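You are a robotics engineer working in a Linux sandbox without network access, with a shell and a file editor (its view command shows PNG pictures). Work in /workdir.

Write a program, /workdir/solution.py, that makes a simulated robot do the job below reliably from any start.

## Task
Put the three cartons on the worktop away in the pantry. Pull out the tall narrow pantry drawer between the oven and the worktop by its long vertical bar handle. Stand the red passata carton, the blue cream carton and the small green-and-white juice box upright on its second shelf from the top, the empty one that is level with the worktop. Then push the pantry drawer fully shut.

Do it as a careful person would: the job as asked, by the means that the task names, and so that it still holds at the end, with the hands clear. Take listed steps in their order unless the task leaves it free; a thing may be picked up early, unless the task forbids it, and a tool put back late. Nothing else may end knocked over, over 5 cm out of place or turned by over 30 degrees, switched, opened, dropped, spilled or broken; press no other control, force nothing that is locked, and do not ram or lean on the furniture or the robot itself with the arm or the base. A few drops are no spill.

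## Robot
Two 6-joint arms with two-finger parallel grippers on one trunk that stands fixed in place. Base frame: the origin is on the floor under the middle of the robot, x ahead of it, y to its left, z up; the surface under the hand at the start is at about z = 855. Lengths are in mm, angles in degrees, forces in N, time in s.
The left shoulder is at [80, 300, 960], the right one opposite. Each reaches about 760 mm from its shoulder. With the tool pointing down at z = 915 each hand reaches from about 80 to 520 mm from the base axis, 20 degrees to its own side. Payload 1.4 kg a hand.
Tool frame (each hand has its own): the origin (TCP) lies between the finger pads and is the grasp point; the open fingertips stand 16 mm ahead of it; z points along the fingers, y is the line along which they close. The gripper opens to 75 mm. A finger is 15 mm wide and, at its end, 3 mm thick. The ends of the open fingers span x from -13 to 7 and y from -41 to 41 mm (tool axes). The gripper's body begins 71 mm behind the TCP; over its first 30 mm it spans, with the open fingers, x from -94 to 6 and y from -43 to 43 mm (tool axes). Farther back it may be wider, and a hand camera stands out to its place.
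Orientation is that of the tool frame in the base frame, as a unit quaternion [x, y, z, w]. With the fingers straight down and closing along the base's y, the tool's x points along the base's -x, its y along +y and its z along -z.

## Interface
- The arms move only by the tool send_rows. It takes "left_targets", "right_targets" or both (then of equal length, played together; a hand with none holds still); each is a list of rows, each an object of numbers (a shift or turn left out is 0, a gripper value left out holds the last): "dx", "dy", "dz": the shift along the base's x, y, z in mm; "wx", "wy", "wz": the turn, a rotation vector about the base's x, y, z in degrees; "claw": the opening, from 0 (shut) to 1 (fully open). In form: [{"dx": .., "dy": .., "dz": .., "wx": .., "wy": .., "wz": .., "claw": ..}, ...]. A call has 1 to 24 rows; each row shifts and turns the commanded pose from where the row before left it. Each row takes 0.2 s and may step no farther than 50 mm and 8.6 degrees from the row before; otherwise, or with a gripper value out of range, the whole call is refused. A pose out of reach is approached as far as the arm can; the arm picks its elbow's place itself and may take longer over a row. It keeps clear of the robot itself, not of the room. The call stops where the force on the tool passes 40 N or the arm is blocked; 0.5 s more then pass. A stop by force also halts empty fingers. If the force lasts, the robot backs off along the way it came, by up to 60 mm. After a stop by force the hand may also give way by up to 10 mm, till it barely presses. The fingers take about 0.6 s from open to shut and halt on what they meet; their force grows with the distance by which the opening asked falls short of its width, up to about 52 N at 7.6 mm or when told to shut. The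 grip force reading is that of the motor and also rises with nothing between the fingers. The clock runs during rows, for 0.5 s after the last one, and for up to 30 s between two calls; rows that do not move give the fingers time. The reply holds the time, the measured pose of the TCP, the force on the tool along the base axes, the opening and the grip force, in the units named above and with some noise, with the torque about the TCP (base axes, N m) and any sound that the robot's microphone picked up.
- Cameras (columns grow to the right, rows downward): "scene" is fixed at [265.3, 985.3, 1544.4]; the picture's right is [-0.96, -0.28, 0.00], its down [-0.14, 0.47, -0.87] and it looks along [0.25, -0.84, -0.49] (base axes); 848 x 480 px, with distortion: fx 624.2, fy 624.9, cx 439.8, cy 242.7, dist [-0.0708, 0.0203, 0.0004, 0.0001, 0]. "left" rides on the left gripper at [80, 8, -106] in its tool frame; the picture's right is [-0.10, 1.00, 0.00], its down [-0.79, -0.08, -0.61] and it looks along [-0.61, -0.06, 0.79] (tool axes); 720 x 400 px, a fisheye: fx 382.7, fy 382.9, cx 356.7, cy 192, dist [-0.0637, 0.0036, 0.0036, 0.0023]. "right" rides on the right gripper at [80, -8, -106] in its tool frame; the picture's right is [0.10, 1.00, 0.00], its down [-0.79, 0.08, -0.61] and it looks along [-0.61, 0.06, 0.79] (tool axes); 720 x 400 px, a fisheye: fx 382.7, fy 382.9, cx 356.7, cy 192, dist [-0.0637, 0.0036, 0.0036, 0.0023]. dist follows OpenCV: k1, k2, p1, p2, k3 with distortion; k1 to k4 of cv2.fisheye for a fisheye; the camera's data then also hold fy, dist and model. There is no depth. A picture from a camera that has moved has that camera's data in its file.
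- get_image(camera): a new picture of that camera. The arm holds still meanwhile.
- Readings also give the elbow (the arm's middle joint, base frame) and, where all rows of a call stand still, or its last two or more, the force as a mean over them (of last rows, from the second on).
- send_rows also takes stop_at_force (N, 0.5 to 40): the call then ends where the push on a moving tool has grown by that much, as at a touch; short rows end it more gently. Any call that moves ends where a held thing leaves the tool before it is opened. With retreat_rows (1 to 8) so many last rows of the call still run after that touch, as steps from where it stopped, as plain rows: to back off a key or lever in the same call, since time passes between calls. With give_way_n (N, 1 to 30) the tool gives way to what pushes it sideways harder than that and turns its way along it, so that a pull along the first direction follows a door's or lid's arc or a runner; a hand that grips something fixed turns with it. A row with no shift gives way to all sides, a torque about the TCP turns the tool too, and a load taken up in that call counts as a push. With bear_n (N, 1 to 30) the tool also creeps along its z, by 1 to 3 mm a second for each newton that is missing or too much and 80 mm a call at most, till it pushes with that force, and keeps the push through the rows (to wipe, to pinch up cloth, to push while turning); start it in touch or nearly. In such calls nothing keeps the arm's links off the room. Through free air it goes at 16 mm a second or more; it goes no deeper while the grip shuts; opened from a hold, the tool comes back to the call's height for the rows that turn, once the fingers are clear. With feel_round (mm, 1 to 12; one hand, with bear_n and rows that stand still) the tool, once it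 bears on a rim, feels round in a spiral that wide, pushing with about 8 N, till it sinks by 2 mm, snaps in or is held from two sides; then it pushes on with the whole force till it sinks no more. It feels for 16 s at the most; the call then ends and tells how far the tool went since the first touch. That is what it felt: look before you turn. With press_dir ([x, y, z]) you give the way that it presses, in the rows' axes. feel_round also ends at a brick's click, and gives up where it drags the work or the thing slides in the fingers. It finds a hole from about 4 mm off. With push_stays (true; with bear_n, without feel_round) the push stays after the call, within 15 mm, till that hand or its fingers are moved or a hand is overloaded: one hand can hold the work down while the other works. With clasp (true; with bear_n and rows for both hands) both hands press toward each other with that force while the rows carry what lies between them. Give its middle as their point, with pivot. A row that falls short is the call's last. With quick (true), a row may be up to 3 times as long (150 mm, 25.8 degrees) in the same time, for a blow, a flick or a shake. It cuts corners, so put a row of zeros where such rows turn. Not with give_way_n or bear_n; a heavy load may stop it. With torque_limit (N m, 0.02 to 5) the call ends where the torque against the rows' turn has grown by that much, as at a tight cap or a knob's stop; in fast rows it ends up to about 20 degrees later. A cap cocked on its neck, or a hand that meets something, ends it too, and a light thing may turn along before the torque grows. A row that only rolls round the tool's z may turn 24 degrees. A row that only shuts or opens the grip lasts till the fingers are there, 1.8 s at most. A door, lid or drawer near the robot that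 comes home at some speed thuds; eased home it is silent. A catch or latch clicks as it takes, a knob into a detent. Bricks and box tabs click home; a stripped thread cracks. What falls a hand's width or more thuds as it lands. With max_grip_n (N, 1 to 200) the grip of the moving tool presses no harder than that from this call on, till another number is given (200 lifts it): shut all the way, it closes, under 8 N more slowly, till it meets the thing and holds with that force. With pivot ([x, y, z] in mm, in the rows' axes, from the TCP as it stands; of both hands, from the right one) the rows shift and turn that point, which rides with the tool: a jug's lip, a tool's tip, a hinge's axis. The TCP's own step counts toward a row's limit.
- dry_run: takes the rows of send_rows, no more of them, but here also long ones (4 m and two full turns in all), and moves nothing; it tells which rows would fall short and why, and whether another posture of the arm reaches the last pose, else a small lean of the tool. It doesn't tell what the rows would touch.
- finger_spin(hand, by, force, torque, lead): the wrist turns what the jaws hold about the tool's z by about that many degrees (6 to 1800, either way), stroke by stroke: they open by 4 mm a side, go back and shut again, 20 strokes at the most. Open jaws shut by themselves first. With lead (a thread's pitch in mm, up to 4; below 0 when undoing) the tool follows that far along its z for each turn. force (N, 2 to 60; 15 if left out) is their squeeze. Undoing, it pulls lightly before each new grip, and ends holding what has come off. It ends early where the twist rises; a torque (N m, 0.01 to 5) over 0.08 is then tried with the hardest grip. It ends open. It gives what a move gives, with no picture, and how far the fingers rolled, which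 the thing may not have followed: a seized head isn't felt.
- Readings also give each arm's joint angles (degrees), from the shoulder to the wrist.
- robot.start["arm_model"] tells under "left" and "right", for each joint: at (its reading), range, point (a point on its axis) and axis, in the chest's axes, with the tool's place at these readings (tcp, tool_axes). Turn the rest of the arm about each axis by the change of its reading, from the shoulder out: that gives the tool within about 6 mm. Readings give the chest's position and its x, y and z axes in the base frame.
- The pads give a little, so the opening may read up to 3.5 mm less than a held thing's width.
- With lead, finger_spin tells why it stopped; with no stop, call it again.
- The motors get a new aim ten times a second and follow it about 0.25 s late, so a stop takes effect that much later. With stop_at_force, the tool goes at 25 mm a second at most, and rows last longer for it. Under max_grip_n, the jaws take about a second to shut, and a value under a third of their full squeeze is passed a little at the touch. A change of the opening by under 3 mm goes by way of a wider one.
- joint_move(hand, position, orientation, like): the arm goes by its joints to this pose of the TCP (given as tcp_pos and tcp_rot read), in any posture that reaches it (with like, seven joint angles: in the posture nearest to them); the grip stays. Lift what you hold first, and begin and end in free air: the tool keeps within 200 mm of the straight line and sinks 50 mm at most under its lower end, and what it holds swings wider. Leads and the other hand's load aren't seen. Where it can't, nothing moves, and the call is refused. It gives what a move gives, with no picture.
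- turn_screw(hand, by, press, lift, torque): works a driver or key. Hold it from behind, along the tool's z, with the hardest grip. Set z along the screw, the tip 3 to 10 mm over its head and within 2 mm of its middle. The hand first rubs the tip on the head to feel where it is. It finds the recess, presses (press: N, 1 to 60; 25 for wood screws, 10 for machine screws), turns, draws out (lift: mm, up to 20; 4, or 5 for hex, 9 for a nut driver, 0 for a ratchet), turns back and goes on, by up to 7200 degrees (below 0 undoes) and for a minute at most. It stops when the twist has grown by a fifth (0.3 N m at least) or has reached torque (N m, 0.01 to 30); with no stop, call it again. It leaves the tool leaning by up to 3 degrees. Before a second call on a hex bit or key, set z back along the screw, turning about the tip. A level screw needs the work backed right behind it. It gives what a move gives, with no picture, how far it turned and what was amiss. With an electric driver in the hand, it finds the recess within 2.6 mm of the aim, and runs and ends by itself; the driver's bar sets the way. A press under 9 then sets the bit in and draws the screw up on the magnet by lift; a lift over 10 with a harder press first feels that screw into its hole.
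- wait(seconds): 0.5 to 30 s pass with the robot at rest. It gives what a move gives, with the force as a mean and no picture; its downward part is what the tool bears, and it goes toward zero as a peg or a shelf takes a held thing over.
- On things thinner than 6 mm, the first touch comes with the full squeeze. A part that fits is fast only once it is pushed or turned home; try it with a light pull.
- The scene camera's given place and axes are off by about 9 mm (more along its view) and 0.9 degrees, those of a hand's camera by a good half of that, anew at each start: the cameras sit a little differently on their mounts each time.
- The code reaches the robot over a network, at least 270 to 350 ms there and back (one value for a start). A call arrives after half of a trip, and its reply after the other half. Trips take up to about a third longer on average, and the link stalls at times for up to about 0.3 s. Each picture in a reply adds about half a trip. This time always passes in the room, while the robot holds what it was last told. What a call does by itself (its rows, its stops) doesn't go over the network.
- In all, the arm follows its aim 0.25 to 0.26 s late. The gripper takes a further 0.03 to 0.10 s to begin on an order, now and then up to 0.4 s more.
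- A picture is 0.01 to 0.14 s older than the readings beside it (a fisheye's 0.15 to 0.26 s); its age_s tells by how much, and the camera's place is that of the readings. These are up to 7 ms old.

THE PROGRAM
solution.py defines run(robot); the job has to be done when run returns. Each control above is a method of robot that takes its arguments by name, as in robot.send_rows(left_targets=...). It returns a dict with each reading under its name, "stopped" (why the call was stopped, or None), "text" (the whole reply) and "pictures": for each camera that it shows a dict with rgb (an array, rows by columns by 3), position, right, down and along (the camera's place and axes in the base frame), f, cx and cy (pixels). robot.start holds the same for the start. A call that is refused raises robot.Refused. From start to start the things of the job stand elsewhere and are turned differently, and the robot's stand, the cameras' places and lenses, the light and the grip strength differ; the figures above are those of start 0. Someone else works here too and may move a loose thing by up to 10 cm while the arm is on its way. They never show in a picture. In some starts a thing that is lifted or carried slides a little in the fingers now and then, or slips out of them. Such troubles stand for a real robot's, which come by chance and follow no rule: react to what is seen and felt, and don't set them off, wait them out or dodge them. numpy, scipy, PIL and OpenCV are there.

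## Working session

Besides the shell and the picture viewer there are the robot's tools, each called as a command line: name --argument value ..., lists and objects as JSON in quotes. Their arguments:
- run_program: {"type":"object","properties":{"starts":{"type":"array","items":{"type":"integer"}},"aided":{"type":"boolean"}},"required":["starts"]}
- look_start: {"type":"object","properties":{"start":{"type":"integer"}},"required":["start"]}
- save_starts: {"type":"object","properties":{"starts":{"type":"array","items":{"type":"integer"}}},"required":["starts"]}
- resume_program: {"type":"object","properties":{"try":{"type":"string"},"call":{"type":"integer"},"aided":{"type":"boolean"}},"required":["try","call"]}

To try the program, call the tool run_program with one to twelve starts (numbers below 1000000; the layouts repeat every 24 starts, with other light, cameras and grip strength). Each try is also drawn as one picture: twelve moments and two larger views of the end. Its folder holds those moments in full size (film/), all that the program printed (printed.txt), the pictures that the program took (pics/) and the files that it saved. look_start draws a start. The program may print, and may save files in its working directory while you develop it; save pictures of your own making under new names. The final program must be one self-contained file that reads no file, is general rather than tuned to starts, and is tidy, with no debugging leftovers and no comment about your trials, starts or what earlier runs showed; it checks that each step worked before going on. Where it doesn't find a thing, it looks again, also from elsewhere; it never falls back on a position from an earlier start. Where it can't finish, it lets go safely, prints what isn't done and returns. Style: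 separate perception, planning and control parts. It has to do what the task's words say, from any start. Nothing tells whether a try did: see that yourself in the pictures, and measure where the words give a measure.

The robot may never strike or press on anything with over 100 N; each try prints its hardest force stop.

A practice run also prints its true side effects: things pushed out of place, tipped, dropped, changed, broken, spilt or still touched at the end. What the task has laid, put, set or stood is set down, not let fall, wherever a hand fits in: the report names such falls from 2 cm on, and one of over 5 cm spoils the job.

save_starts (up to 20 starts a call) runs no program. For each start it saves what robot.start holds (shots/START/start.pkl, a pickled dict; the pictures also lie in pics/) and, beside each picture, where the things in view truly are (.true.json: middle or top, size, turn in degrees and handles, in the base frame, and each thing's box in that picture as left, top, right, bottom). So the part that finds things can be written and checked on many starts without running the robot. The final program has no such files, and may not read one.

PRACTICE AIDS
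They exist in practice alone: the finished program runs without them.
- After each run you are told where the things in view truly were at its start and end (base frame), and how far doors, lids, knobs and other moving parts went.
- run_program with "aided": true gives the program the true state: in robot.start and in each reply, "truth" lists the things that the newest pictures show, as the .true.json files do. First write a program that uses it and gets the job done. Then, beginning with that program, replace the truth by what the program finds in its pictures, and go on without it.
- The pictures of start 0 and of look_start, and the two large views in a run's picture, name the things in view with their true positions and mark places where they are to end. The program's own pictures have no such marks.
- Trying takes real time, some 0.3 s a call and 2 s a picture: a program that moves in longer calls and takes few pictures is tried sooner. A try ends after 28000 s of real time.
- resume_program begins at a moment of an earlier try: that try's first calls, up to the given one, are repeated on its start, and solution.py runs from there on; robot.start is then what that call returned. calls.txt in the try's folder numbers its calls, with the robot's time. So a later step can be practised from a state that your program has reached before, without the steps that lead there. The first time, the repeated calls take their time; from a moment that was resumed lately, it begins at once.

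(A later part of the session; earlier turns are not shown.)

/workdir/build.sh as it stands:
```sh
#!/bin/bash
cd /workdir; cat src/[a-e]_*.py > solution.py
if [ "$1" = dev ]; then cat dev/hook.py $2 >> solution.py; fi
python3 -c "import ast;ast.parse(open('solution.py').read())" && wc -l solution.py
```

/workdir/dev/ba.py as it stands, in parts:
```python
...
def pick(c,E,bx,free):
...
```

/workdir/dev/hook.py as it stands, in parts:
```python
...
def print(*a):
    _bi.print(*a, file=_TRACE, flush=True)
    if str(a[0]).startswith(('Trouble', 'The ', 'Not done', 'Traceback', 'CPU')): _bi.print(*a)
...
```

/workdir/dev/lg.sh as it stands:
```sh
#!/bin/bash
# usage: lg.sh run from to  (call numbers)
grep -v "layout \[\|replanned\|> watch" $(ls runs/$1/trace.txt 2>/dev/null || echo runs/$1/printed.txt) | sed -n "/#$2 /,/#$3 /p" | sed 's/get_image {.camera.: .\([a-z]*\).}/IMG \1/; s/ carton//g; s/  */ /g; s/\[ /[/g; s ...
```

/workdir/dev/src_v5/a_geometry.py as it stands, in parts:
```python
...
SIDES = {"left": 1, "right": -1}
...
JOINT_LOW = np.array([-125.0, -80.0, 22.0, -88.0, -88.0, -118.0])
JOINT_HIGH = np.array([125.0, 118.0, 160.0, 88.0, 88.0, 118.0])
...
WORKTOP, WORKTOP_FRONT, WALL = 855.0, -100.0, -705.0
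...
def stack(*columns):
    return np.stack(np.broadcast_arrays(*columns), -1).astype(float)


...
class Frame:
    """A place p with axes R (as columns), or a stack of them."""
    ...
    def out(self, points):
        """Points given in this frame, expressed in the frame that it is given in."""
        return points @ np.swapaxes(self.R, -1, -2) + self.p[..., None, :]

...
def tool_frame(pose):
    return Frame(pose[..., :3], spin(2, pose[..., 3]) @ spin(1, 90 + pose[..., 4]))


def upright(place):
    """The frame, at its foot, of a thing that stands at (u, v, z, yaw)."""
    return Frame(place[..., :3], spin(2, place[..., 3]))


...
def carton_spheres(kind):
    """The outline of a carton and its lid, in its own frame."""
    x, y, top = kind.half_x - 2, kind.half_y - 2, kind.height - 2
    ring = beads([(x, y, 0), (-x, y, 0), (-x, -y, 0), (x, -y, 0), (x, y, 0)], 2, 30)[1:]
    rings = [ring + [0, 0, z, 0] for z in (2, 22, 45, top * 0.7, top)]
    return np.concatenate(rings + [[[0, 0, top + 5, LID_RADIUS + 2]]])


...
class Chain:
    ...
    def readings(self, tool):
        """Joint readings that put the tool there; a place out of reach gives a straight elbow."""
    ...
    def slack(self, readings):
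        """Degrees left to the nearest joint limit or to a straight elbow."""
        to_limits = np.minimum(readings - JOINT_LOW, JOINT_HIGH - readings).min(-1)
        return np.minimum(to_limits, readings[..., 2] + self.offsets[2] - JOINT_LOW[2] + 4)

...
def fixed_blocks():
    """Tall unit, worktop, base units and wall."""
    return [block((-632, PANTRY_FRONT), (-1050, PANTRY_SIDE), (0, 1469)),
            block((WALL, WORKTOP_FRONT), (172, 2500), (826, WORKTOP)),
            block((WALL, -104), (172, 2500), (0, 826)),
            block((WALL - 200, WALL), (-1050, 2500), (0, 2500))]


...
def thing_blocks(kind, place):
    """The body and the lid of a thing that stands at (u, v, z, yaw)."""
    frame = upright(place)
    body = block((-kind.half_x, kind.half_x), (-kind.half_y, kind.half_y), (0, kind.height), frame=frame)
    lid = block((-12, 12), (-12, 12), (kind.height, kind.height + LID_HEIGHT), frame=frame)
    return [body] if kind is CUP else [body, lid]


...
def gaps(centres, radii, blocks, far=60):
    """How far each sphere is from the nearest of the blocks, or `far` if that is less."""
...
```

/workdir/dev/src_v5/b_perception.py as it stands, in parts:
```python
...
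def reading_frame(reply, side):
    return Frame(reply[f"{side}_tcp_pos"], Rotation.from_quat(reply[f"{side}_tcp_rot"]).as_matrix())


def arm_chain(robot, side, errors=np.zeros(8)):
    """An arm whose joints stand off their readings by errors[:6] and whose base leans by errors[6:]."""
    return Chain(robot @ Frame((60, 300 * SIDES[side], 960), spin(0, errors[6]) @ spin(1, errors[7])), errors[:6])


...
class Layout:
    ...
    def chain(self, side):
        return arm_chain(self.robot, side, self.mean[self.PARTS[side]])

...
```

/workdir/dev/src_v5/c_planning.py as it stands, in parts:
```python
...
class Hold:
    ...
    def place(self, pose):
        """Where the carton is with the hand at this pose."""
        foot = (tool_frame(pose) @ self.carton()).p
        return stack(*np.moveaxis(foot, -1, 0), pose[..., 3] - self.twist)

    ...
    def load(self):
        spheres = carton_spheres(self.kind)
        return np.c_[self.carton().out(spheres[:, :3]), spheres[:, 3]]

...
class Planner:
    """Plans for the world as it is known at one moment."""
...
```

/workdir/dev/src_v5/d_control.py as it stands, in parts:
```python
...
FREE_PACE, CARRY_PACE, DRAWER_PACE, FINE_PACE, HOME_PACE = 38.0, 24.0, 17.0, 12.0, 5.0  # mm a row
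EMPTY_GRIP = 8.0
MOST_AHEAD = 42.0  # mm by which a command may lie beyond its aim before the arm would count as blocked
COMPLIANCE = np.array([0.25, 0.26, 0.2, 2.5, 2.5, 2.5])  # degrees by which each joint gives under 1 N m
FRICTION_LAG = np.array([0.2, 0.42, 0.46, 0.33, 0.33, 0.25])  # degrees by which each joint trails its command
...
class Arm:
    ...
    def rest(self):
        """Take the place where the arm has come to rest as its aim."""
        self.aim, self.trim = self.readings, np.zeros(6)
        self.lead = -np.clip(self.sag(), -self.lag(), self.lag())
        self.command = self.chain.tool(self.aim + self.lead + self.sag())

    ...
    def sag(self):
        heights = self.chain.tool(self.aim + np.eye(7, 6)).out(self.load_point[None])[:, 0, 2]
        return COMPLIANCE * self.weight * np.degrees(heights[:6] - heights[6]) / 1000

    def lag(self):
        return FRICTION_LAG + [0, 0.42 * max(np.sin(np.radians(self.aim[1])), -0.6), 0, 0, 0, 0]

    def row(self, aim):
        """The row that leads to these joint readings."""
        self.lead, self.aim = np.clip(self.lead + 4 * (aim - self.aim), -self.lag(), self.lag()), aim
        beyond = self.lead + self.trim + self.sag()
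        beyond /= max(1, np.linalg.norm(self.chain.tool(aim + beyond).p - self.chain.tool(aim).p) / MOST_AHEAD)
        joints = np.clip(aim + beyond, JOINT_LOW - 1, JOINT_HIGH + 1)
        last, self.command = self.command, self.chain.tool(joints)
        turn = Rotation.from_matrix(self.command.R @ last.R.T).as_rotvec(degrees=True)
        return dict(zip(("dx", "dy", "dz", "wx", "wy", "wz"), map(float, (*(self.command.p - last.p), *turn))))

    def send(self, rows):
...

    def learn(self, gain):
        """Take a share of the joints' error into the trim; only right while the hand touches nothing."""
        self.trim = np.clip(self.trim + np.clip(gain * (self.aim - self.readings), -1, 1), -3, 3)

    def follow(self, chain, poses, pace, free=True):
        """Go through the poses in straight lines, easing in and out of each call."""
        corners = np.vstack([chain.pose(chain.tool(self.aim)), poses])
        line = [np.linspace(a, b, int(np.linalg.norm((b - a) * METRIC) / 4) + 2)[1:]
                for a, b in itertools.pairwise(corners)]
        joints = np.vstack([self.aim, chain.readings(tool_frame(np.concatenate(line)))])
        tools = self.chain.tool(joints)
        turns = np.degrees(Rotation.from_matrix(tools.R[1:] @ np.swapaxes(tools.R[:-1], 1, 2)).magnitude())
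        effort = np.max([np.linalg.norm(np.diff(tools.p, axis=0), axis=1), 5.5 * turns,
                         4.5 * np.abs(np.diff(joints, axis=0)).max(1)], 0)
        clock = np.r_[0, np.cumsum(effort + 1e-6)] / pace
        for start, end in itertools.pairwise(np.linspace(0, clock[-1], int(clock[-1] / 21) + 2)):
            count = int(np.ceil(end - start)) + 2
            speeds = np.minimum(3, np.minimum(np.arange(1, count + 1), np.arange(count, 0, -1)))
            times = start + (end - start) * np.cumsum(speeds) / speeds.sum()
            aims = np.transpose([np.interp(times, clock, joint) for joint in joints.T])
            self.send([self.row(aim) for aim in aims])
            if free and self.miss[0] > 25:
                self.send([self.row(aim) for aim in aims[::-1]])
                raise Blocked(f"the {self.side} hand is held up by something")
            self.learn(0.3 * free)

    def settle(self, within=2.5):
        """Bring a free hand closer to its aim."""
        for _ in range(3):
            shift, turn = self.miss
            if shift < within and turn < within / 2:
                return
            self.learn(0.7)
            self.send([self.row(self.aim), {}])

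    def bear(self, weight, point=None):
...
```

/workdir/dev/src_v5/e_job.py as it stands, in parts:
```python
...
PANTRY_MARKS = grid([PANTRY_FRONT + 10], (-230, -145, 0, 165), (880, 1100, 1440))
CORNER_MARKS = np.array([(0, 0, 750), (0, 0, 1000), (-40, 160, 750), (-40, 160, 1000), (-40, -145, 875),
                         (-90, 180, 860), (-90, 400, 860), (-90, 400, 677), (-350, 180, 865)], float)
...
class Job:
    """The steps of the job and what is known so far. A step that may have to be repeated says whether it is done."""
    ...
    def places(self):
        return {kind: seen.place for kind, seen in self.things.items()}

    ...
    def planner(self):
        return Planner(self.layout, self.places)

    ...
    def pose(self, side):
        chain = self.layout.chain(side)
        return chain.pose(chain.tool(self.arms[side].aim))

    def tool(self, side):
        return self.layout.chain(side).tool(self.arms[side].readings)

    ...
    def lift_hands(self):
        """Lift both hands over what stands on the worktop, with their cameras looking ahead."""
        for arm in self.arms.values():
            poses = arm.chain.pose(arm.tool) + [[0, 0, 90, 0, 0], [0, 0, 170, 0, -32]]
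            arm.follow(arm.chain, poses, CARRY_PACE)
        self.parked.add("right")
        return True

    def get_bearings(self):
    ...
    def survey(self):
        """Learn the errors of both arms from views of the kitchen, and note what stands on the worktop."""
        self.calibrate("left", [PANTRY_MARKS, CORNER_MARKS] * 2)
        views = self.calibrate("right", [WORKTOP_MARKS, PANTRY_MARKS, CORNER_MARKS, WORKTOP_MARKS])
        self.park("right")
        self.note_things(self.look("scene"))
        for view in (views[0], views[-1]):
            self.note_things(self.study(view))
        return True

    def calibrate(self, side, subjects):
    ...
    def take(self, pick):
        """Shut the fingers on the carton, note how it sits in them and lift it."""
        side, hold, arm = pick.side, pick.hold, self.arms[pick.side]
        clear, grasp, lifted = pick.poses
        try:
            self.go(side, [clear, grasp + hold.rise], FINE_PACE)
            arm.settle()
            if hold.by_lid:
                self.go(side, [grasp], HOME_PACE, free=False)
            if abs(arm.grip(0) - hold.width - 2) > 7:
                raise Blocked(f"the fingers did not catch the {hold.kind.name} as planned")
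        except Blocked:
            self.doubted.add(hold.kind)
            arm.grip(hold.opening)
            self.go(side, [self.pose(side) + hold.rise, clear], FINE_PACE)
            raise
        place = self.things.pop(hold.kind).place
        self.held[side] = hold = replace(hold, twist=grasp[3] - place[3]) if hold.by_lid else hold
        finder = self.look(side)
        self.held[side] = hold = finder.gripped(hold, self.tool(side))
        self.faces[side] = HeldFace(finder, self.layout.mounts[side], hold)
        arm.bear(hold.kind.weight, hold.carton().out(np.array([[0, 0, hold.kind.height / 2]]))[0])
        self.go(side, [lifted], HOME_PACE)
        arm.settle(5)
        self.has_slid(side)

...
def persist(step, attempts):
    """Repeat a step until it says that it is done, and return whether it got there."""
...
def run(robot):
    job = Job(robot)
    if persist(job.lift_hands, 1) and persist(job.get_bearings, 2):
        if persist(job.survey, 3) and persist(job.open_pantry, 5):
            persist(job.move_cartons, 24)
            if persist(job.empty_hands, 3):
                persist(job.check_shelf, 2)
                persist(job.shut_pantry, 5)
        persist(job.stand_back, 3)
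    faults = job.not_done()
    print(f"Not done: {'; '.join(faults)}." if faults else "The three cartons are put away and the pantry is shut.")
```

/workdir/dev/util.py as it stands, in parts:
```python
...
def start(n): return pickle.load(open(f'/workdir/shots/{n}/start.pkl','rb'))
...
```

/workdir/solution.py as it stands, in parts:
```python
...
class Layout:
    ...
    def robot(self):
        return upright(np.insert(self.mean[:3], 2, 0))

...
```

```bash
cd /workdir && grep -H "arm was blocked" runs/0*/printed.txt runs/013*/trace.txt | grep "#" | cut -c1-230; cat > dev/t_ahead.py <<'EOF'
from lib import *
rows=[]
for f in sorted(glob.glob('runs/009_*/log.pkl')+glob.glob('runs/01[23]_*/log.pkl')):
    L=pickle.load(open(f,'rb')); cmd={s:reading_frame(L[0]['reply'],s) for s in SIDES}; ch={s:arm_chain(Frame(),s) for s in SIDES}; bad=set()
    for n,e in enumerate(L):
        if e['name']!='send_rows': continue
        s='left' if 'left_targets' in e['kw'] else 'right'; r=e['reply']
        for row in e['kw'][s+'_targets']:
            g=lambda *k: np.array([row.get(x,0.) for x in k])
            cmd[s]=Frame(cmd[s].p+g('dx','dy','dz'),Rotation.from_rotvec(g('wx','wy','wz'),degrees=True).as_matrix()@cmd[s].R)
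        m=reading_frame(r,s); q=ch[s].readings(m); c=ch[s].readings(cmd[s])
        if s not in bad: rows.append((np.linalg.norm(cmd[s].p-m.p),f[5:-8],n,s,e['stack'][-1],len(e['kw'][s+'_targets']),(c-q).round(1),np.degrees(Rotation.from_matrix(cmd[s].R@m.R.T).magnitude()).round(1),(r['stopped'] or '')[:50]))
        if r['stopped'] or any('reach' in k for k in r): bad.add(s)
rows.sort(key=lambda r:-r[0])
for r in rows[:28]: print('%.1f'%r[0],*r[1:])
EOF
python3 dev/t_ahead.py; dev/lg.sh 013_start1010 76 92 170 | grep -v IMG
```

```text
runs/009_start26/printed.txt:    #45 t167 l n5 at [-152.7  442.6  974.  -177.3    8. ] err [  3.2   1.  -24.9] rot 3.9 F [-0.1  0.  -0.4] w 46.6 55.2 stopped in row 5 (left hand): the arm was blocked; the commanded pose is now the
runs/009_start26/printed.txt:    #66 t238 l n2 at [-134.1  443.8  963.  -177.2   15. ] err [  5.3   0.1 -19.5] rot 3.6 F [ 0.1 -0.4 -1.3] w 46.4 54.7 stopped in row 2 (left hand): the arm was blocked; the commanded pose is now the
runs/013_start1010/trace.txt:    #45 t183 l n10 at [-149.8  441.8  974.  -175.     8. ] err [  2.4   0.4 -26.4] rot 3.8 F [ 1.1  0.2 -0.5] w 46.6 54.4 stopped in row 10 (left hand): the arm was blocked; the commanded pose is now t
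runs/013_start1010/trace.txt:    #65 t250 l n10 at [-124.5  441.9  963.  -175.7   15. ] err [  4.9  -0.  -26. ] rot 3.9 F [ 0.7  0.3 -0.6] w 46.4 55.5 stopped in row 10 (left hand): the arm was blocked; the commanded pose is now t
77.4 013_start1009 2 right lift_hands 15 [-12.3   4.1 -15.9   1.8 -19.4 -10.7] 20.1 
65.8 013_start1010 45 left take 10 [ 0.3 -3.  -1.1 -5.   0.3  0.2] 9.0 stopped in row 10 (left hand): the arm was blocked
64.9 009_start26 45 left take 5 [ 0.3 -2.4 -1.7 -4.9  0.1 -0.1] 9.1 stopped in row 5 (left hand): the arm was blocked;
51.9 009_start39 118 left take 5 [ 0.  -1.9 -2.3 -2.1  0.1  0. ] 6.3 
51.1 013_start1005 142 left take 10 [-0.2 -2.  -2.1 -2.2  0.3 -0.3] 6.2 
51.0 012_start91 116 left take 2 [ 0.1 -2.  -2.3 -1.6  0.  -0.1] 5.9 
50.7 012_start91 117 left take 2 [ 0.1 -2.  -2.2 -1.7  0.1 -0.2] 5.9 
50.7 012_start89 75 left take 2 [-0.1 -1.9 -2.1 -2.2  0.1 -0.2] 6.2 
50.6 009_start30 215 left take 6 [ 0.2 -2.4 -1.2 -2.6  0.1  0.3] 6.2 
50.6 012_start89 74 left take 10 [-0.3 -2.  -2.  -2.2 -0.1 -0. ] 6.2 
50.5 012_start98 45 left take 10 [ 0.1 -2.5 -0.9 -3.  -0.   0.3] 6.4 
50.5 012_start91 118 left take 2 [ 0.1 -2.  -2.  -1.9  0.1 -0.2] 6.0 
50.5 012_start89 76 left take 2 [-0.  -1.9 -2.3 -2.   0.1 -0.3] 6.1 
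50.5 013_start1004 46 left take 2 [ 0.  -2.3 -1.6 -1.9  0.3  0.1] 5.9 
50.3 012_start91 115 left take 10 [ 0.2 -1.8 -2.6 -1.4  0.   0. ] 5.8 
50.2 012_start89 77 left take 2 [-0.  -1.9 -2.2 -2.   0.1 -0.3] 6.1 
49.8 013_start1003 113 left take 10 [ 0.1 -2.3 -1.2 -2.5  0.2  0.2] 6.1 
49.6 012_start92 48 left take 10 [ 0.2 -3.   0.4 -3.5  0.6  0.1] 6.2 
48.7 012_start96 179 left take 10 [-0.1 -2.  -1.7 -2.4  0.7 -0. ] 6.2 
48.6 013_start1008 185 left take 10 [-0.  -2.1 -1.8 -2.1  0.4 -0.1] 6.0 
48.6 013_start1001 88 left take 10 [-0.2 -2.5 -0.9 -2.5  0.1 -0.1] 5.9 
48.6 012_start92 49 left take 2 [ 0.1 -3.1  0.5 -3.5  0.4  0.2] 6.1 
48.4 012_start92 50 left take 2 [ 0.1 -3.2  0.7 -3.6  0.1  0.3] 6.1 
48.2 009_start30 216 left take 2 [ 0.3 -2.6 -0.4 -3.1  0.2  0.3] 6.1 
47.7 013_start1003 114 left take 2 [-0.  -2.3 -1.1 -2.3  0.1  0. ] 5.7 
46.9 013_start1008 186 left take 2 [ 0.  -1.9 -2.  -2.   0.3  0.1] 5.9 
46.8 013_start1001 89 left take 2 [-0.1 -2.4 -0.7 -2.6  0.  -0.1] 5.7 
46.5 009_start24 161 right take 2 [ 0.  -3.5  0.9 -3.3 -0.3 -0.1] 5.9 
 #76 t298 l n2 at [61.5 472.9 964.7 -163.5 41.5] err [0.1 -1 1.1] rot 0.3 F [0.3 -0.5 -1.4] w 74.7 0.1 
 < note_things cpu 2.3 {juice box: [-233.5 645.6 855 156.4] m0.90 s1.00 o0.92; passata: [-122.7 440.1 855 -174.1] m0.99 s1.00 o0.91
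 #78 t303 l n7 at [-38.4 448.7 956.7 -174.1 21 ] err [-0.1 -0.1 3.3] rot 0.2 F [7.8 -0.6 -0.3] w 74.7 0.1 
 < note_things cpu 2.0 {cream: [-381.8 527 855 -47.5] m0.56 s0.98 o0.96; juice box: [-231.9 642.3 855 162.6] m0.70 s1.00 o0.94; passata: [-122 440.6 855 -177.9] m1.03 s0.
 < approach cpu 5.0 Move(2.2 left [passata t0 p21 h73 b9])
 > take Move(2.2 left [passata t0 p21 h73 b9])
 #80 t309 l n12 at [-112.9 440.8 928 -174.8 21 ] err [-0.2 -0.4 2.7] rot 0.6 F [8 0.6 -0.3] w 74.7 0.0 
 #81 t311 l n2 at [-112.9 440.8 928 -174.8 21 ] err [0.4 -0.1 -0.3] rot 0.3 F [7.6 -0.6 0.6] w 74.7 0.0 
 #82 t313 l n2 at [-112.9 440.8 928 -174.8 21 ] err [0.3 -0.6 -0.2] rot 0.4 F [4.7 -0.3 1.2] w 46.7 55.1 
 #84 t316 l n6 at [-112.7 441.7 926.7 -174.9 21.1] err [-0.3 -0.5 1.2] rot 0.5 F [5.8 -0.1 -1.1] w 46.7 55.2 
 #85 t319 l n10 at [-108.9 440.7 963 -174.8 21 ] err [-0.8 -0.5 -9.2] rot 1.1 F [0.2 -0.1 -4.1] w 46.7 54.6 
 #86 t320 l n2 at [-108.9 440.7 963 -174.8 21 ] err [-0.2 -0.1 4.2] rot 0.2 F [-3.9 0.9 -3.5] w 46.7 54.7 
 < hold False [passata t0 p21 h73 b11]
 > shelve left
 #88 t327 l n18 at [28.7 236.8 998 -110 -3 ] err [1.1 1.3 4.7] rot 0.5 F [0.2 0.8 -2.6] w 46.7 54.9 
 < hold False [passata t0 p21 h73 b11]
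 #90 t331 l n3 at [28.7 236.8 998 -110 -3 ] err [0.2 0.8 2.1] rot 0.5 F [8.2 0.9 -0.1] w 46.7 54.9 
 #91 t336 l n22 at [26.9 92.6 987.8 -110 1.6] err [-0.3 1.5 5.8] rot 0.9 F [4.9 2.3 -1.9] w 46.7 55.0 
 #92 t342 l n22 at [18.9 70.8 945 -110 21 ] err [0.4 0.8 2.3] rot 0.5 F [7.6 3.3 -2.6] w 46.7 54.8 
```

```bash
cd /workdir && sed -n 42,48p runs/013_start1010/calls.txt | cut -c1-160; python3 - <<'EOF'
import pickle
L=pickle.load(open('runs/013_start1010/log.pkl','rb'))
rows=L[45]['kw']['left_targets']
for r in rows: print({k:round(v,2) for k,v in r.items()})
open('dev/exp_rows.py','w').write('ROWS = '+repr(rows)+'\n')
EOF
```

```text
42 176.6 s send_rows
43 176.9 s get_image
44 179.6 s send_rows
45 183.1 s send_rows
46 184.5 s wait
47 184.9 s get_image
48 187.7 s get_image
{'dx': -0.4, 'dy': 0.47, 'dz': 10.21, 'wx': -0.56, 'wy': -0.46, 'wz': 0.0}
{'dx': -0.71, 'dy': 0.84, 'dz': 12.89, 'wx': -0.65, 'wy': -0.52, 'wz': 0.0}
{'dx': -0.42, 'dy': 0.61, 'dz': 4.42, 'wx': -0.0, 'wy': -0.01, 'wz': 0.01}
{'dx': -0.42, 'dy': 0.61, 'dz': 4.41, 'wx': 0.0, 'wy': -0.01, 'wz': 0.01}
{'dx': -0.42, 'dy': 0.61, 'dz': 4.41, 'wx': 0.0, 'wy': -0.01, 'wz': 0.01}
{'dx': -0.42, 'dy': 0.61, 'dz': 4.41, 'wx': 0.0, 'wy': -0.01, 'wz': 0.01}
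{'dx': -0.42, 'dy': 0.61, 'dz': 4.41, 'wx': 0.0, 'wy': -0.01, 'wz': 0.01}
{'dx': -0.42, 'dy': 0.61, 'dz': 4.41, 'wx': 0.0, 'wy': -0.01, 'wz': 0.01}
{'dx': -0.28, 'dy': 0.41, 'dz': 2.93, 'wx': 0.0, 'wy': -0.01, 'wz': 0.0}
{'dx': -0.14, 'dy': 0.21, 'dz': 1.46, 'wx': 0.0, 'wy': -0.0, 'wz': 0.0}
```

```bash
cd /workdir && (cat dev/exp_rows.py; cat <<'EOF'
def run(robot):
    def go(name, rows):
        r = robot.send_rows(left_targets=rows)
        print(name, r['left_tcp_pos'], r['left_joint angles'], r['left_contact_force'], r['stopped'])
        return r['stopped']
    up, down = {'dz': 22, 'wx': -1.2, 'wy': -1.0}, {'dz': -22, 'wx': 1.2, 'wy': 1.0}
    print(robot.start['left_tcp_pos'])
    if go('lift+relax', ROWS + [down]): return
    if go('higher, 2 still, relax', [up, {'dz': 4}, {'dz': 4}, {}, {}, down]): return
    if go('higher, 6 still, relax', [up, {'dz': 4}, {'dz': 4}, {}, {}, {}, {}, {}, {}, down]): return
    go('no relax', [up, {'dz': 4}, {'dz': 4}, {}])
EOF
) > solution.py
```

```text
(no output)
```

resume_program --try "013_start1010" --call 44 --aided true

```text
start 1010: the program ran to its end; ended at 187 s after 4 calls; force stops 0; side effects: passata is still touched; picture: runs/014_start1010/film.png
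truly, at the start (base frame, mm): narrow pantry drawer middle [919.0, 60.0, 745.0], slid to 0.0 (shut 0.0, open 440.0); juice box middle [478.0, -407.0, 914.0], turned -63.0 degrees; passata carton middle [564.0, -214.0, 921.0], turned 137.0 degrees; double cream carton middle [664.0, -431.0, 921.0], turned -91.0 degrees; lid middle [478.0, -407.0, 971.0], turned -63.0 degrees; lid middle [564.0, -214.0, 986.0], turned 137.0 degrees; top drawer middle [549.0, -453.0, 723.0], slid to 0.0 (shut 0.0, open 430.0); lid middle [664.0, -431.0, 986.0], turned -91.0 degrees; red cup middle [641.0, -618.0, 925.0], turned -45.0 degrees
truly, at the end (base frame, mm): narrow pantry drawer middle [625.0, 354.0, 745.0], slid to 415.7 (shut 0.0, open 440.0); juice box middle [478.0, -407.0, 914.0], turned -63.0 degrees; passata carton middle [564.0, -210.0, 968.0], turned 138.0 degrees; double cream carton middle [664.0, -431.0, 921.0], turned -91.0 degrees; lid middle [564.0, -210.0, 1033.0], turned 138.0 degrees; lid middle [478.0, -407.0, 971.0], turned -63.0 degrees; lid middle [664.0, -431.0, 986.0], turned -91.0 degrees; top drawer middle [549.0, -453.0, 723.0], slid to 0.0 (shut 0.0, open 430.0); red cup middle [641.0, -618.0, 925.0], turned -45.0 degrees
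truly, parts that move: narrow pantry drawer slides from 0 (shut) to 440 (open) mm: 0 at the start, 0 to 415.7 on the way, 415.7 at the end; top drawer slides from 0 (shut) to 430 (open) mm: 0 at the start, 0 to 0 on the way, 0 at the end
[551.3, -217.8, 969.4]
lift+relax [549.2, -213.9, 991.2] [48.2, 53.0, 0.0, 66.5, -25.9, 99.1, 5.4] [7.2, -9.6, -2.7] None
higher, 2 still, relax [549.8, -213.9, 996.9] [48.2, 52.7, 0.0, 65.8, -24.9, 99.2, 5.3] [1.8, -1.7, -1.7] None
higher, 6 still, relax [550.3, -214.0, 1005.0] [48.2, 52.3, 0.0, 64.7, -23.3, 99.1, 5.3] [1.9, -3.5, -3.8] None
no relax [550.3, -214.3, 1017.3] [48.2, 51.6, 0.0, 63.1, -21.1, 99.1, 5.3] [-3.8, 4.5, -4.6] None
```

```bash
cd /workdir && ./build.sh
```

```text
2136 solution.py
```

```bash
cd /workdir && (cat dev/exp_rows.py; cat <<'EOF'
def run(robot):
    r = robot.send_rows(left_targets=ROWS)
    print(r['left_tcp_pos'], r['left_joint angles'], r['left_contact_force'], r['stopped'], r['time_s'] - robot.start['time_s'])
EOF
) > solution.py
```

```text
(no output)
```

resume_program --try "013_start1010" --call 44 --aided true

```text
start 1010: the program ran to its end; ended at 180 s after 1 calls; force stops 0; side effects: passata is still touched; picture: runs/015_start1010/film.png
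truly, at the start (base frame, mm): narrow pantry drawer middle [919.0, 60.0, 745.0], slid to 0.0 (shut 0.0, open 440.0); juice box middle [478.0, -407.0, 914.0], turned -63.0 degrees; passata carton middle [564.0, -214.0, 921.0], turned 137.0 degrees; double cream carton middle [664.0, -431.0, 921.0], turned -91.0 degrees; lid middle [478.0, -407.0, 971.0], turned -63.0 degrees; lid middle [564.0, -214.0, 986.0], turned 137.0 degrees; top drawer middle [549.0, -453.0, 723.0], slid to 0.0 (shut 0.0, open 430.0); lid middle [664.0, -431.0, 986.0], turned -91.0 degrees; red cup middle [641.0, -618.0, 925.0], turned -45.0 degrees
truly, at the end (base frame, mm): narrow pantry drawer middle [625.0, 354.0, 745.0], slid to 415.7 (shut 0.0, open 440.0); juice box middle [478.0, -407.0, 914.0], turned -63.0 degrees; passata carton middle [558.0, -205.0, 928.0], turned 138.0 degrees; double cream carton middle [664.0, -431.0, 921.0], turned -91.0 degrees; lid middle [562.0, -208.0, 992.0], turned 138.0 degrees; lid middle [478.0, -407.0, 971.0], turned -63.0 degrees; lid middle [664.0, -431.0, 986.0], turned -91.0 degrees; top drawer middle [549.0, -453.0, 723.0], slid to 0.0 (shut 0.0, open 430.0); red cup middle [641.0, -618.0, 925.0], turned -45.0 degrees
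truly, parts that move: narrow pantry drawer slides from 0 (shut) to 440 (open) mm: 0 at the start, 0 to 415.7 on the way, 415.7 at the end; top drawer slides from 0 (shut) to 430 (open) mm: 0 at the start, 0 to 0 on the way, 0 at the end
[546.0, -211.9, 975.2] [48.3, 53.3, 0.0, 66.5, -22.7, 99.2, 5.3] [-0.6, 0.1, -0.3] stopped in row 10 (left hand): the arm was blocked; the commanded pose is now the measured one 3.3999999999999773
```

```bash
cd /workdir && ./build.sh
```

```text
2136 solution.py
```

```bash
cd /workdir && python3 - <<'EOF'
def sub(p,*pairs):
    s=open(p).read()
    for a,b in pairs:
        assert s.count(a)==1,(p,a,s.count(a)); s=s.replace(a,b)
    open(p,'w').write(s)
sub('src/d_control.py',
('''MOST_AHEAD = 42.0  # mm by which a command may lie beyond its aim before the arm would count as blocked
''','''MOST_AHEAD = 36.0  # mm; an arm that ends a call much farther behind its command counts as blocked
'''),
('''        self.lead = -np.clip(self.sag(), -self.lag(), self.lag())
''','''        self.lead = -self.held_by_friction()
'''),
('''    def row(self, aim):
        """The row that leads to these joint readings."""
        self.lead, self.aim = np.clip(self.lead + 4 * (aim - self.aim), -self.lag(), self.lag()), aim
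        beyond = self.lead + self.trim + self.sag()
        beyond /= max(1, np.linalg.norm(self.chain.tool(aim + beyond).p - self.chain.tool(aim).p) / MOST_AHEAD)
        joints = np.clip(aim + beyond, JOINT_LOW - 1, JOINT_HIGH + 1)
''','''    def held_by_friction(self):
        """The part of the sag that friction can keep up in a joint at rest."""
        return np.clip(self.sag(), -self.lag(), self.lag())

    def row(self, aim, eased=False):
        """The row that leads to these joint readings; `eased`, it leaves some of the load to friction."""
        self.lead, self.aim = np.clip(self.lead + 4 * (aim - self.aim), -self.lag(), self.lag()), aim
        lead = -0.4 * self.held_by_friction() if eased else self.lead
        joints = np.clip(aim + lead + self.trim + self.sag(), JOINT_LOW - 1, JOINT_HIGH + 1)
'''),
('''    def learn(self, gain):
''','''    def drive(self, aims, pause=0):
        """Go through these joint readings, a row each, and stay at the last for `pause` rows."""
        rows = [self.row(aim) for aim in aims] + [{}] * pause
        if np.linalg.norm(self.command.p - self.chain.tool(self.aim).p) > MOST_AHEAD:
            rows.append(self.row(self.aim, eased=True))
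        self.send(rows)

    def learn(self, gain):
'''),
('''            self.send([self.row(aim) for aim in aims])
''','''            self.drive(aims)
'''),
('''                self.send([self.row(aim) for aim in aims[::-1]])
''','''                self.drive(aims[::-1])
'''),
('''            self.send([self.row(self.aim), {}])
''','''            self.drive([self.aim], pause=1)
'''))
sub('src/e_job.py',
('''        for arm in self.arms.values():
            poses = arm.chain.pose(arm.tool) + [[0, 0, 90, 0, 0], [0, 0, 170, 0, -32]]
            arm.follow(arm.chain, poses, CARRY_PACE)
        self.parked.add("right")
        return True
''','''        for arm in self.arms.values():
            x, y, z, heading, pitch = arm.chain.pose(arm.tool)
            heights = np.maximum(z, (WORKTOP + 120, WORKTOP + 200))
            arm.follow(arm.chain, stack(x, y, heights, heading, (pitch, 58)), CARRY_PACE)
        return True
'''),
('''        self.calibrate("left", [PANTRY_MARKS, CORNER_MARKS] * 2)
''','''        self.parked.add("right")
        self.calibrate("left", [PANTRY_MARKS, CORNER_MARKS] * 2)
'''),
('''        self.go(side, [lifted], HOME_PACE)
''','''        self.go(side, [lifted], HOME_PACE, free=False)
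'''),
('''    if persist(job.lift_hands, 1) and persist(job.get_bearings, 2):
''','''    persist(job.lift_hands, 2)
    if persist(job.get_bearings, 2):
'''))
EOF
cat > dev/t_first.py <<'EOF'
from lib import *
seen=set()
for f in sorted(glob.glob('shots/*/start.pkl')):
    s=pickle.load(open(f,'rb'))
    for side in SIDES:
        ch=arm_chain(Frame(),side); p=ch.pose(reading_frame(s,side)); key=(side,*np.round(p[:3]/40))
        for up in (0,100):
            if (key,up) in seen: continue
            seen.add((key,up)); x,y,z,h,pi=p; z=max(z,886+up); a=np.array([x,y,z,h,pi]); P=stack(x,y,np.maximum(z,(975,1055)),h,(pi,58))
            line=np.r_[np.linspace(a,P[0],10),np.linspace(P[0],P[1],20)]; sl=ch.slack(ch.readings(tool_frame(line)))
            print(side,a,'slack start %.1f least %.1f end %.1f'%(sl[0],sl.min(),sl[-1]))
EOF
python3 dev/t_first.py
```

```text
left [393.8 300.4 891.7  -0.1  90.8] slack start 25.9 least 7.7 end 30.2
left [393.8 300.4 986.   -0.1  90.8] slack start 5.1 least 5.1 end 30.2
right [ 394.3 -300.2  886.     0.3   90.6] slack start 27.3 least 7.9 end 30.2
right [ 394.3 -300.2  986.     0.3   90.6] slack start 5.3 least 5.3 end 30.2
right [ 161.8 -542.   887.8    0.3   89.5] slack start 33.9 least 2.8 end 2.8
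right [ 161.8 -542.   986.     0.3   89.5] slack start 11.4 least 2.8 end 2.8
left [397.5 299.3 886.   -0.5  89.9] slack start 27.9 least 8.5 end 30.3
left [397.5 299.3 986.   -0.5  89.9] slack start 5.8 least 5.8 end 30.3
right [ 307.1 -299.8  886.     0.6   89.7] slack start 34.2 least 13.9 end 25.5
right [ 307.1 -299.8  986.     0.6   89.7] slack start 11.4 least 11.4 end 25.5
right [ 379.8 -409.4  886.3    0.9   89.5] slack start 28.4 least 9.0 end 27.9
right [ 379.8 -409.4  986.     0.9   89.5] slack start 6.4 least 6.4 end 27.9
right [ 398.2 -298.6  886.     0.3   89.7] slack start 28.1 least 8.7 end 30.3
right [ 398.2 -298.6  986.     0.3   89.7] slack start 6.1 least 6.1 end 30.3
right [ 292.5 -378.3  886.     0.5   89.9] slack start 34.1 least 13.7 end 23.3
right [ 292.5 -378.3  986.     0.5   89.9] slack start 11.2 least 11.2 end 23.3
right [ 306.7 -301.9  886.    -0.    89.7] slack start 34.2 least 13.9 end 25.5
right [ 306.7 -301.9  986.    -0.    89.7] slack start 11.4 least 11.4 end 25.5
right [ 185.7 -624.2  887.    -0.3   90. ] slack start 29.0 least 2.5 end 2.5
right [ 185.7 -624.2  986.    -0.3   90. ] slack start 7.2 least 2.5 end 2.5
right [ 161.  -539.6  987.9   -0.1   89.5] slack start 10.9 least 3.0 end 3.0
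right [ 161.  -539.6  987.9   -0.1   89.5] slack start 10.9 least 3.0 end 3.0
right [ 158.8 -537.1  886.1   -0.3   89.8] slack start 34.3 least 2.8 end 2.8
right [ 158.8 -537.1  986.    -0.3   89.8] slack start 11.3 least 2.8 end 2.8
```

```bash
cd /workdir && sed -i 's/heading, (pitch, 58)), CARRY_PACE/heading, (pitch, 50)), CARRY_PACE/' src/e_job.py && cat > dev/extra_move.py <<'EOF'

# ---- dev: the belief of a carton's place is shifted, as if someone had moved it since it was seen
_M = dict(done=set(), skip=0, rng=None)
_next = Planner.next_pick
def _next_pick(self, kinds, missed):
    job = _G['job']; pick, onward = _next(self, kinds, missed)
    start = job.rig.robot.start
    px = next((t['centre'][0] for t in start.get('truth') or [] if t['name'] == 'passata carton'), 0)
    if not pick.possible or pick.hold.kind in _M['done'] or min(abs(px - 56), abs(px - 564)) < 1.5: return pick, onward
    rng = _M['rng'] = _M['rng'] or np.random.default_rng(int(abs(px) * 10))
    kind = pick.hold.kind; true = job.things[kind].place.copy(); sph = carton_spheres(kind)
    others = [b for k, p in job.places.items() if k != kind for b in thing_blocks(k, p)] + fixed_blocks()[:1]
    for _ in range(12):
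        a, d = rng.uniform(0, 2 * np.pi), rng.uniform(25, 100)
        fake = true + [d * np.cos(a), d * np.sin(a), 0, rng.uniform(-20, 20)]
        if fake[0] > -140 or gaps(upright(fake).out(sph[:, :3]), sph[:, 3], others).min() < 12: continue
        job.things[kind].place = fake
        p2, o2 = _next(job.planner(), [kind], missed)
        if p2.possible:
            _M['skip'] = len(_M['done']) % 2; _M['done'].add(kind)
            print('The belief is shifted:', kind.name, true, '->', fake, 'looks skipped', _M['skip'])
            return p2, o2
    job.things[kind].place = true
    return pick, onward
Planner.next_pick = _next_pick
_note = Job.note_things
def _note_things(self, finder):
    if _M['skip']:
        _M['skip'] -= 1; return dict(self.things)
    return _note(self, finder)
Job.note_things = _note_things
EOF
./build.sh dev dev/extra_move.py
```

```text
2271 solution.py
```

run_program --starts '[1009,1010,1012,1013,1015,1016,1018,1021]' --aided true

```text
start 1009: the program ran to its end; ended at 479 s after 153 calls; force stops 0; side effects: none; picture: runs/016_start1009/film.png
truly, at the start (base frame, mm): narrow pantry drawer middle [492.0, -558.0, 745.0], slid to 0.0 (shut 0.0, open 440.0); juice box middle [0.0, -658.0, 914.0], turned -143.0 degrees; passata carton middle [56.0, -554.0, 921.0], turned -106.0 degrees; double cream carton middle [168.0, -657.0, 921.0], turned -18.0 degrees; lid middle [56.0, -554.0, 986.0], turned -106.0 degrees; lid middle [168.0, -657.0, 986.0], turned -18.0 degrees; lid middle [0.0, -658.0, 971.0], turned -143.0 degrees; top drawer middle [-132.0, -658.0, 723.0], slid to 0.0 (shut 0.0, open 430.0); red cup middle [-50.0, -894.0, 925.0], turned -90.0 degrees
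truly, at the end (base frame, mm): narrow pantry drawer middle [492.0, -558.0, 745.0], slid to 0.0 (shut 0.0, open 440.0); juice box middle [416.0, -582.0, 909.0], turned -1.0 degrees; passata carton middle [423.0, -675.0, 916.0], turned -21.0 degrees; double cream carton middle [416.0, -492.0, 916.0], turned 89.0 degrees; lid middle [416.0, -582.0, 966.0], turned -1.0 degrees; lid middle [416.0, -492.0, 981.0], turned 89.0 degrees; lid middle [423.0, -675.0, 981.0], turned -21.0 degrees; red cup middle [-50.0, -894.0, 925.0], turned -90.0 degrees
truly, parts that move: narrow pantry drawer slides from 0 (shut) to 440 (open) mm: 0 at the start, 0 to 401 on the way, 0 at the end; top drawer slides from 0 (shut) to 430 (open) mm: 0 at the start, 0 to 0 on the way, 0 at the end; oven temperature dial turns from 0 (shut) to 260 (open) degrees: 0 at the start, 0 to 0 on the way, 0 at the end
The three cartons are put away and the pantry is shut.
CPU 149.179828455

start 1010: the program ran to its end; ended at 658 s after 197 calls; force stops 0; side effects: none; picture: runs/016_start1010/film.png
truly, at the start (base frame, mm): narrow pantry drawer middle [919.0, 60.0, 745.0], slid to 0.0 (shut 0.0, open 440.0); juice box middle [478.0, -407.0, 914.0], turned -63.0 degrees; passata carton middle [564.0, -214.0, 921.0], turned 137.0 degrees; double cream carton middle [664.0, -431.0, 921.0], turned -91.0 degrees; lid middle [478.0, -407.0, 971.0], turned -63.0 degrees; lid middle [564.0, -214.0, 986.0], turned 137.0 degrees; top drawer middle [549.0, -453.0, 723.0], slid to 0.0 (shut 0.0, open 430.0); lid middle [664.0, -431.0, 986.0], turned -91.0 degrees; red cup middle [641.0, -618.0, 925.0], turned -45.0 degrees
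truly, at the end (base frame, mm): narrow pantry drawer middle [919.0, 60.0, 745.0], slid to -0.0 (shut 0.0, open 440.0)
truly, parts that move: narrow pantry drawer slides from 0 (shut) to 440 (open) mm: 0 at the start, 0 to 415.6 on the way, -0 at the end; top drawer slides from 0 (shut) to 430 (open) mm: 0 at the start, 0 to 0 on the way, 0 at the end
Trouble: the left arm stopped: stopped in row 3 (left hand): the arm was blocked; the commanded pose is now the measured one.
The three cartons are put away and the pantry is shut.
CPU 240.41740531

start 1012: the program ran to its end; ended at 726 s after 220 calls; force stops 0; side effects: none; picture: runs/016_start1012/film.png
truly, at the start (base frame, mm): narrow pantry drawer middle [919.0, 60.0, 745.0], slid to 0.0 (shut 0.0, open 440.0); juice box middle [466.0, -411.0, 914.0], turned 138.0 degrees; passata carton middle [682.0, -234.0, 921.0], turned 55.0 degrees; double cream carton middle [601.0, -339.0, 921.0], turned 167.0 degrees; lid middle [466.0, -411.0, 971.0], turned 138.0 degrees; lid middle [601.0, -339.0, 986.0], turned 167.0 degrees; top drawer middle [549.0, -453.0, 723.0], slid to 0.0 (shut 0.0, open 430.0); lid middle [682.0, -234.0, 986.0], turned 55.0 degrees; red cup middle [617.0, -642.0, 925.0], turned -45.0 degrees
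truly, at the end (base frame, mm): narrow pantry drawer middle [919.0, 60.0, 745.0], slid to -0.0 (shut 0.0, open 440.0)
truly, parts that move: narrow pantry drawer slides from 0 (shut) to 440 (open) mm: 0 at the start, 0 to 417.8 on the way, -0 at the end; top drawer slides from 0 (shut) to 430 (open) mm: 0 at the start, 0 to 0 on the way, 0 at the end
The belief is shifted: juice box [-221.8  653.5  855.    -0.3] -> [-235.9  622.6  855.    -0.9] looks skipped 0
The belief is shifted: cream carton [-272.4  508.3  855.    31.9] -> [-285.3  546.6  855.    24.3] looks skipped 1
Trouble: the cream carton does not stand as expected.
The belief is shifted: passata carton [-254.6  374.3  855.   101.3] -> [-234.1  438.1  855.    92.4] looks skipped 0
The three cartons are put away and the pantry is shut.
CPU 300.549026533

start 1013: the program ran to its end; ended at 549 s after 163 calls; force stops 0; side effects: none; picture: runs/016_start1013/film.png
truly, at the start (base frame, mm): narrow pantry drawer middle [543.0, -608.0, 745.0], slid to 0.0 (shut 0.0, open 440.0); juice box middle [49.0, -630.0, 914.0], turned -88.0 degrees; passata carton middle [256.0, -610.0, 921.0], turned -78.0 degrees; double cream carton middle [94.0, -698.0, 921.0], turned 179.0 degrees; lid middle [256.0, -610.0, 986.0], turned -78.0 degrees
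truly, at the end (base frame, mm): narrow pantry drawer middle [543.0, -608.0, 745.0], slid to 0.0 (shut 0.0, open 440.0); juice box middle [472.0, -625.0, 909.0], turned -1.0 degrees; double cream carton middle [466.0, -763.0, 916.0], turned -90.0 degrees; lid middle [472.0, -625.0, 966.0], turned -1.0 degrees; red cup middle [0.0, -929.0, 925.0], turned -90.0 degrees
truly, parts that move: narrow pantry drawer slides from 0 (shut) to 440 (open) mm: 0 at the start, 0 to 399.6 on the way, 0 at the end; oven temperature dial turns from 0 (shut) to 260 (open) degrees: 0 at the start, 0 to 0 on the way, 0 at the end; top drawer slides from 0 (shut) to 430 (open) mm: 0 at the start, 0 to 0 on the way, 0 at the end
The belief is shifted: passata carton [-216.6  283.6  855.    15. ] -> [-221.2  255.6  855.    10.4] looks skipped 0
The belief is shifted: juice box [-236.5  494.   855.     2.3] -> [-326.3  522.7  855.    19. ] looks skipped 1
Trouble: the right hand is held up by something.
The belief is shifted: cream carton [-304.9  449.8  855.    85. ] -> [-231.   405.8  855.   104.5] looks skipped 0
Trouble: the cream carton does not stand as expected.
The cream carton has slid in the fingers and is set down for a new grip.
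The three cartons are put away and the pantry is shut.
CPU 270.650249935

start 1015: the program ran to its end; ended at 474 s after 144 calls; force stops 0; side effects: none; picture: runs/016_start1015/film.png
truly, at the start (base frame, mm): narrow pantry drawer middle [919.0, -11.0, 745.0], slid to 0.0 (shut 0.0, open 440.0); juice box middle [412.0, -417.0, 914.0], turned 106.0 degrees; passata carton middle [712.0, -317.0, 921.0], turned -177.0 degrees; double cream carton middle [609.0, -363.0, 921.0], turned -134.0 degrees; lid middle [412.0, -417.0, 971.0], turned 106.0 degrees; lid middle [609.0, -363.0, 986.0], turned -134.0 degrees; top drawer middle [549.0, -523.0, 723.0], slid to 0.0 (shut 0.0, open 430.0); lid middle [712.0, -317.0, 986.0], turned -177.0 degrees
truly, at the end (base frame, mm): narrow pantry drawer middle [919.0, -11.0, 745.0], slid to -0.0 (shut 0.0, open 440.0)
truly, parts that move: narrow pantry drawer slides from 0 (shut) to 440 (open) mm: 0 at the start, 0 to 418.1 on the way, -0 at the end; top drawer slides from 0 (shut) to 430 (open) mm: 0 at the start, 0 to 0 on the way, 0 at the end
The belief is shifted: juice box [-138.2  643.2  855.   150.8] -> [-142.1  675.3  855.   142.5] looks skipped 0
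The belief is shifted: cream carton [-241.4  467.   855.    90.9] -> [-329.4  492.2  855.    99.5] looks skipped 1
Trouble: the cream carton does not stand as expected.
The belief is shifted: passata carton [-282.7  363.   855.    47.6] -> [-318.5  437.4  855.    65.3] looks skipped 0
The three cartons are put away and the pantry is shut.
CPU 148.533064068

start 1016: the program ran to its end; ended at 454 s after 138 calls; force stops 0; side effects: none; picture: runs/016_start1016/film.png
truly, at the start (base frame, mm): narrow pantry drawer middle [707.0, -152.0, 745.0], slid to 0.0 (shut 0.0, open 440.0); juice box middle [326.0, -482.0, 914.0], turned -12.0 degrees; passata carton middle [638.0, -441.0, 921.0], turned -52.0 degrees; double cream carton middle [691.0, -530.0, 921.0], turned 99.0 degrees; lid middle [326.0, -482.0, 971.0], turned -12.0 degrees; lid middle [638.0, -441.0, 986.0], turned -52.0 degrees; lid middle [691.0, -530.0, 986.0], turned 99.0 degrees; top drawer middle [337.0, -665.0, 723.0], slid to 0.0 (shut 0.0, open 430.0)
truly, at the end (base frame, mm): narrow pantry drawer middle [707.0, -152.0, 745.0], slid to -0.0 (shut 0.0, open 440.0); top drawer middle [337.0, -665.0, 723.0], slid to 0.0 (shut 0.0, open 430.0)
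truly, parts that move: narrow pantry drawer slides from 0 (shut) to 440 (open) mm: 0 at the start, 0 to 386.5 on the way, -0 at the end; top drawer slides from 0 (shut) to 430 (open) mm: 0 at the start, 0 to 0 on the way, 0 at the end; oven temperature dial turns from 0 (shut) to 260 (open) degrees: 0 at the start, 0 to 0 on the way, 0 at the end
The belief is shifted: juice box [-177.3  504.1  855.    32.1] -> [-220.4  526.5  855.    31.9] looks skipped 0
The belief is shifted: passata carton [-367.2  253.4  855.    -3.6] -> [-365.6  213.6  855.     4.7] looks skipped 1
Trouble: the passata carton does not stand as expected.
The belief is shifted: cream carton [-467.7  278.7  855.   143.9] -> [-534.4  284.9  855.   133.8] looks skipped 0
The three cartons are put away and the pantry is shut.
CPU 162.712857431

start 1018: the program ran to its end; ended at 543 s after 161 calls; force stops 0; side effects: none; picture: runs/016_start1018/film.png
truly, at the start (base frame, mm): narrow pantry drawer middle [707.0, -223.0, 745.0], slid to 0.0 (shut 0.0, open 440.0); juice box middle [294.0, -590.0, 914.0], turned 90.0 degrees; passata carton middle [533.0, -389.0, 921.0], turned 69.0 degrees; double cream carton middle [649.0, -513.0, 921.0], turned -162.0 degrees; lid middle [533.0, -389.0, 986.0], turned 69.0 degrees; lid middle [294.0, -590.0, 971.0], turned 90.0 degrees; lid middle [649.0, -513.0, 986.0], turned -162.0 degrees
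truly, at the end (base frame, mm): narrow pantry drawer middle [707.0, -223.0, 745.0], slid to 0.2 (shut 0.0, open 440.0)
truly, parts that move: narrow pantry drawer slides from 0 (shut) to 440 (open) mm: 0 at the start, 0 to 399.6 on the way, 0.2 at the end; top drawer slides from 0 (shut) to 430 (open) mm: 0 at the start, 0 to 0 on the way, 0 at the end; oven temperature dial turns from 0 (shut) to 260 (open) degrees: 0 at the start, 0 to 0 on the way, 0 at the end
The belief is shifted: juice box [-179.6  550.1  855.   132.9] -> [-162.   619.   855.   152.3] looks skipped 0
The belief is shifted: cream carton [-381.1  242.3  855.    58. ] -> [-295.8  275.4  855.    59. ] looks skipped 1
Trouble: the cream carton does not stand as expected.
The belief is shifted: passata carton [-204.7  239.3  855.   113.2] -> [-166.6  247.8  855.   132.2] looks skipped 0
The three cartons are put away and the pantry is shut.
CPU 218.985978432

start 1021: the program ran to its end; ended at 440 s after 131 calls; force stops 0; side effects: none; picture: runs/016_start1021/film.png
truly, at the start (base frame, mm): narrow pantry drawer middle [813.0, -117.0, 745.0], slid to 0.0 (shut 0.0, open 440.0); juice box middle [447.0, -611.0, 914.0], turned 152.0 degrees; passata carton middle [546.0, -458.0, 921.0], turned 89.0 degrees; double cream carton middle [462.0, -525.0, 921.0], turned -46.0 degrees; lid middle [546.0, -458.0, 986.0], turned 89.0 degrees; lid middle [462.0, -525.0, 986.0], turned -46.0 degrees; lid middle [447.0, -611.0, 971.0], turned 152.0 degrees; top drawer middle [443.0, -630.0, 723.0], slid to 0.0 (shut 0.0, open 430.0)
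truly, at the end (base frame, mm): narrow pantry drawer middle [813.0, -117.0, 745.0], slid to 0.5 (shut 0.0, open 440.0)
truly, parts that move: narrow pantry drawer slides from 0 (shut) to 440 (open) mm: 0 at the start, 0 to 421.3 on the way, 0.5 at the end; top drawer slides from 0 (shut) to 430 (open) mm: 0 at the start, 0 to 0 on the way, 0 at the end; oven temperature dial turns from 0 (shut) to 260 (open) degrees: 0 at the start, 0 to 0 on the way, 0 at the end
The belief is shifted: cream carton [-255.7  537.9  855.    -0.3] -> [-206.   577.6  855.   -15.8] looks skipped 0
The belief is shifted: juice box [-301.7  610.2  855.    16.5] -> [-331.1  594.5  855.     6. ] looks skipped 1
The belief is shifted: passata carton [-263.4  430.9  855.   -42.7] -> [-311.3  436.5  855.   -59.9] looks skipped 0
The three cartons are put away and the pantry is shut.
CPU 154.987917908
```

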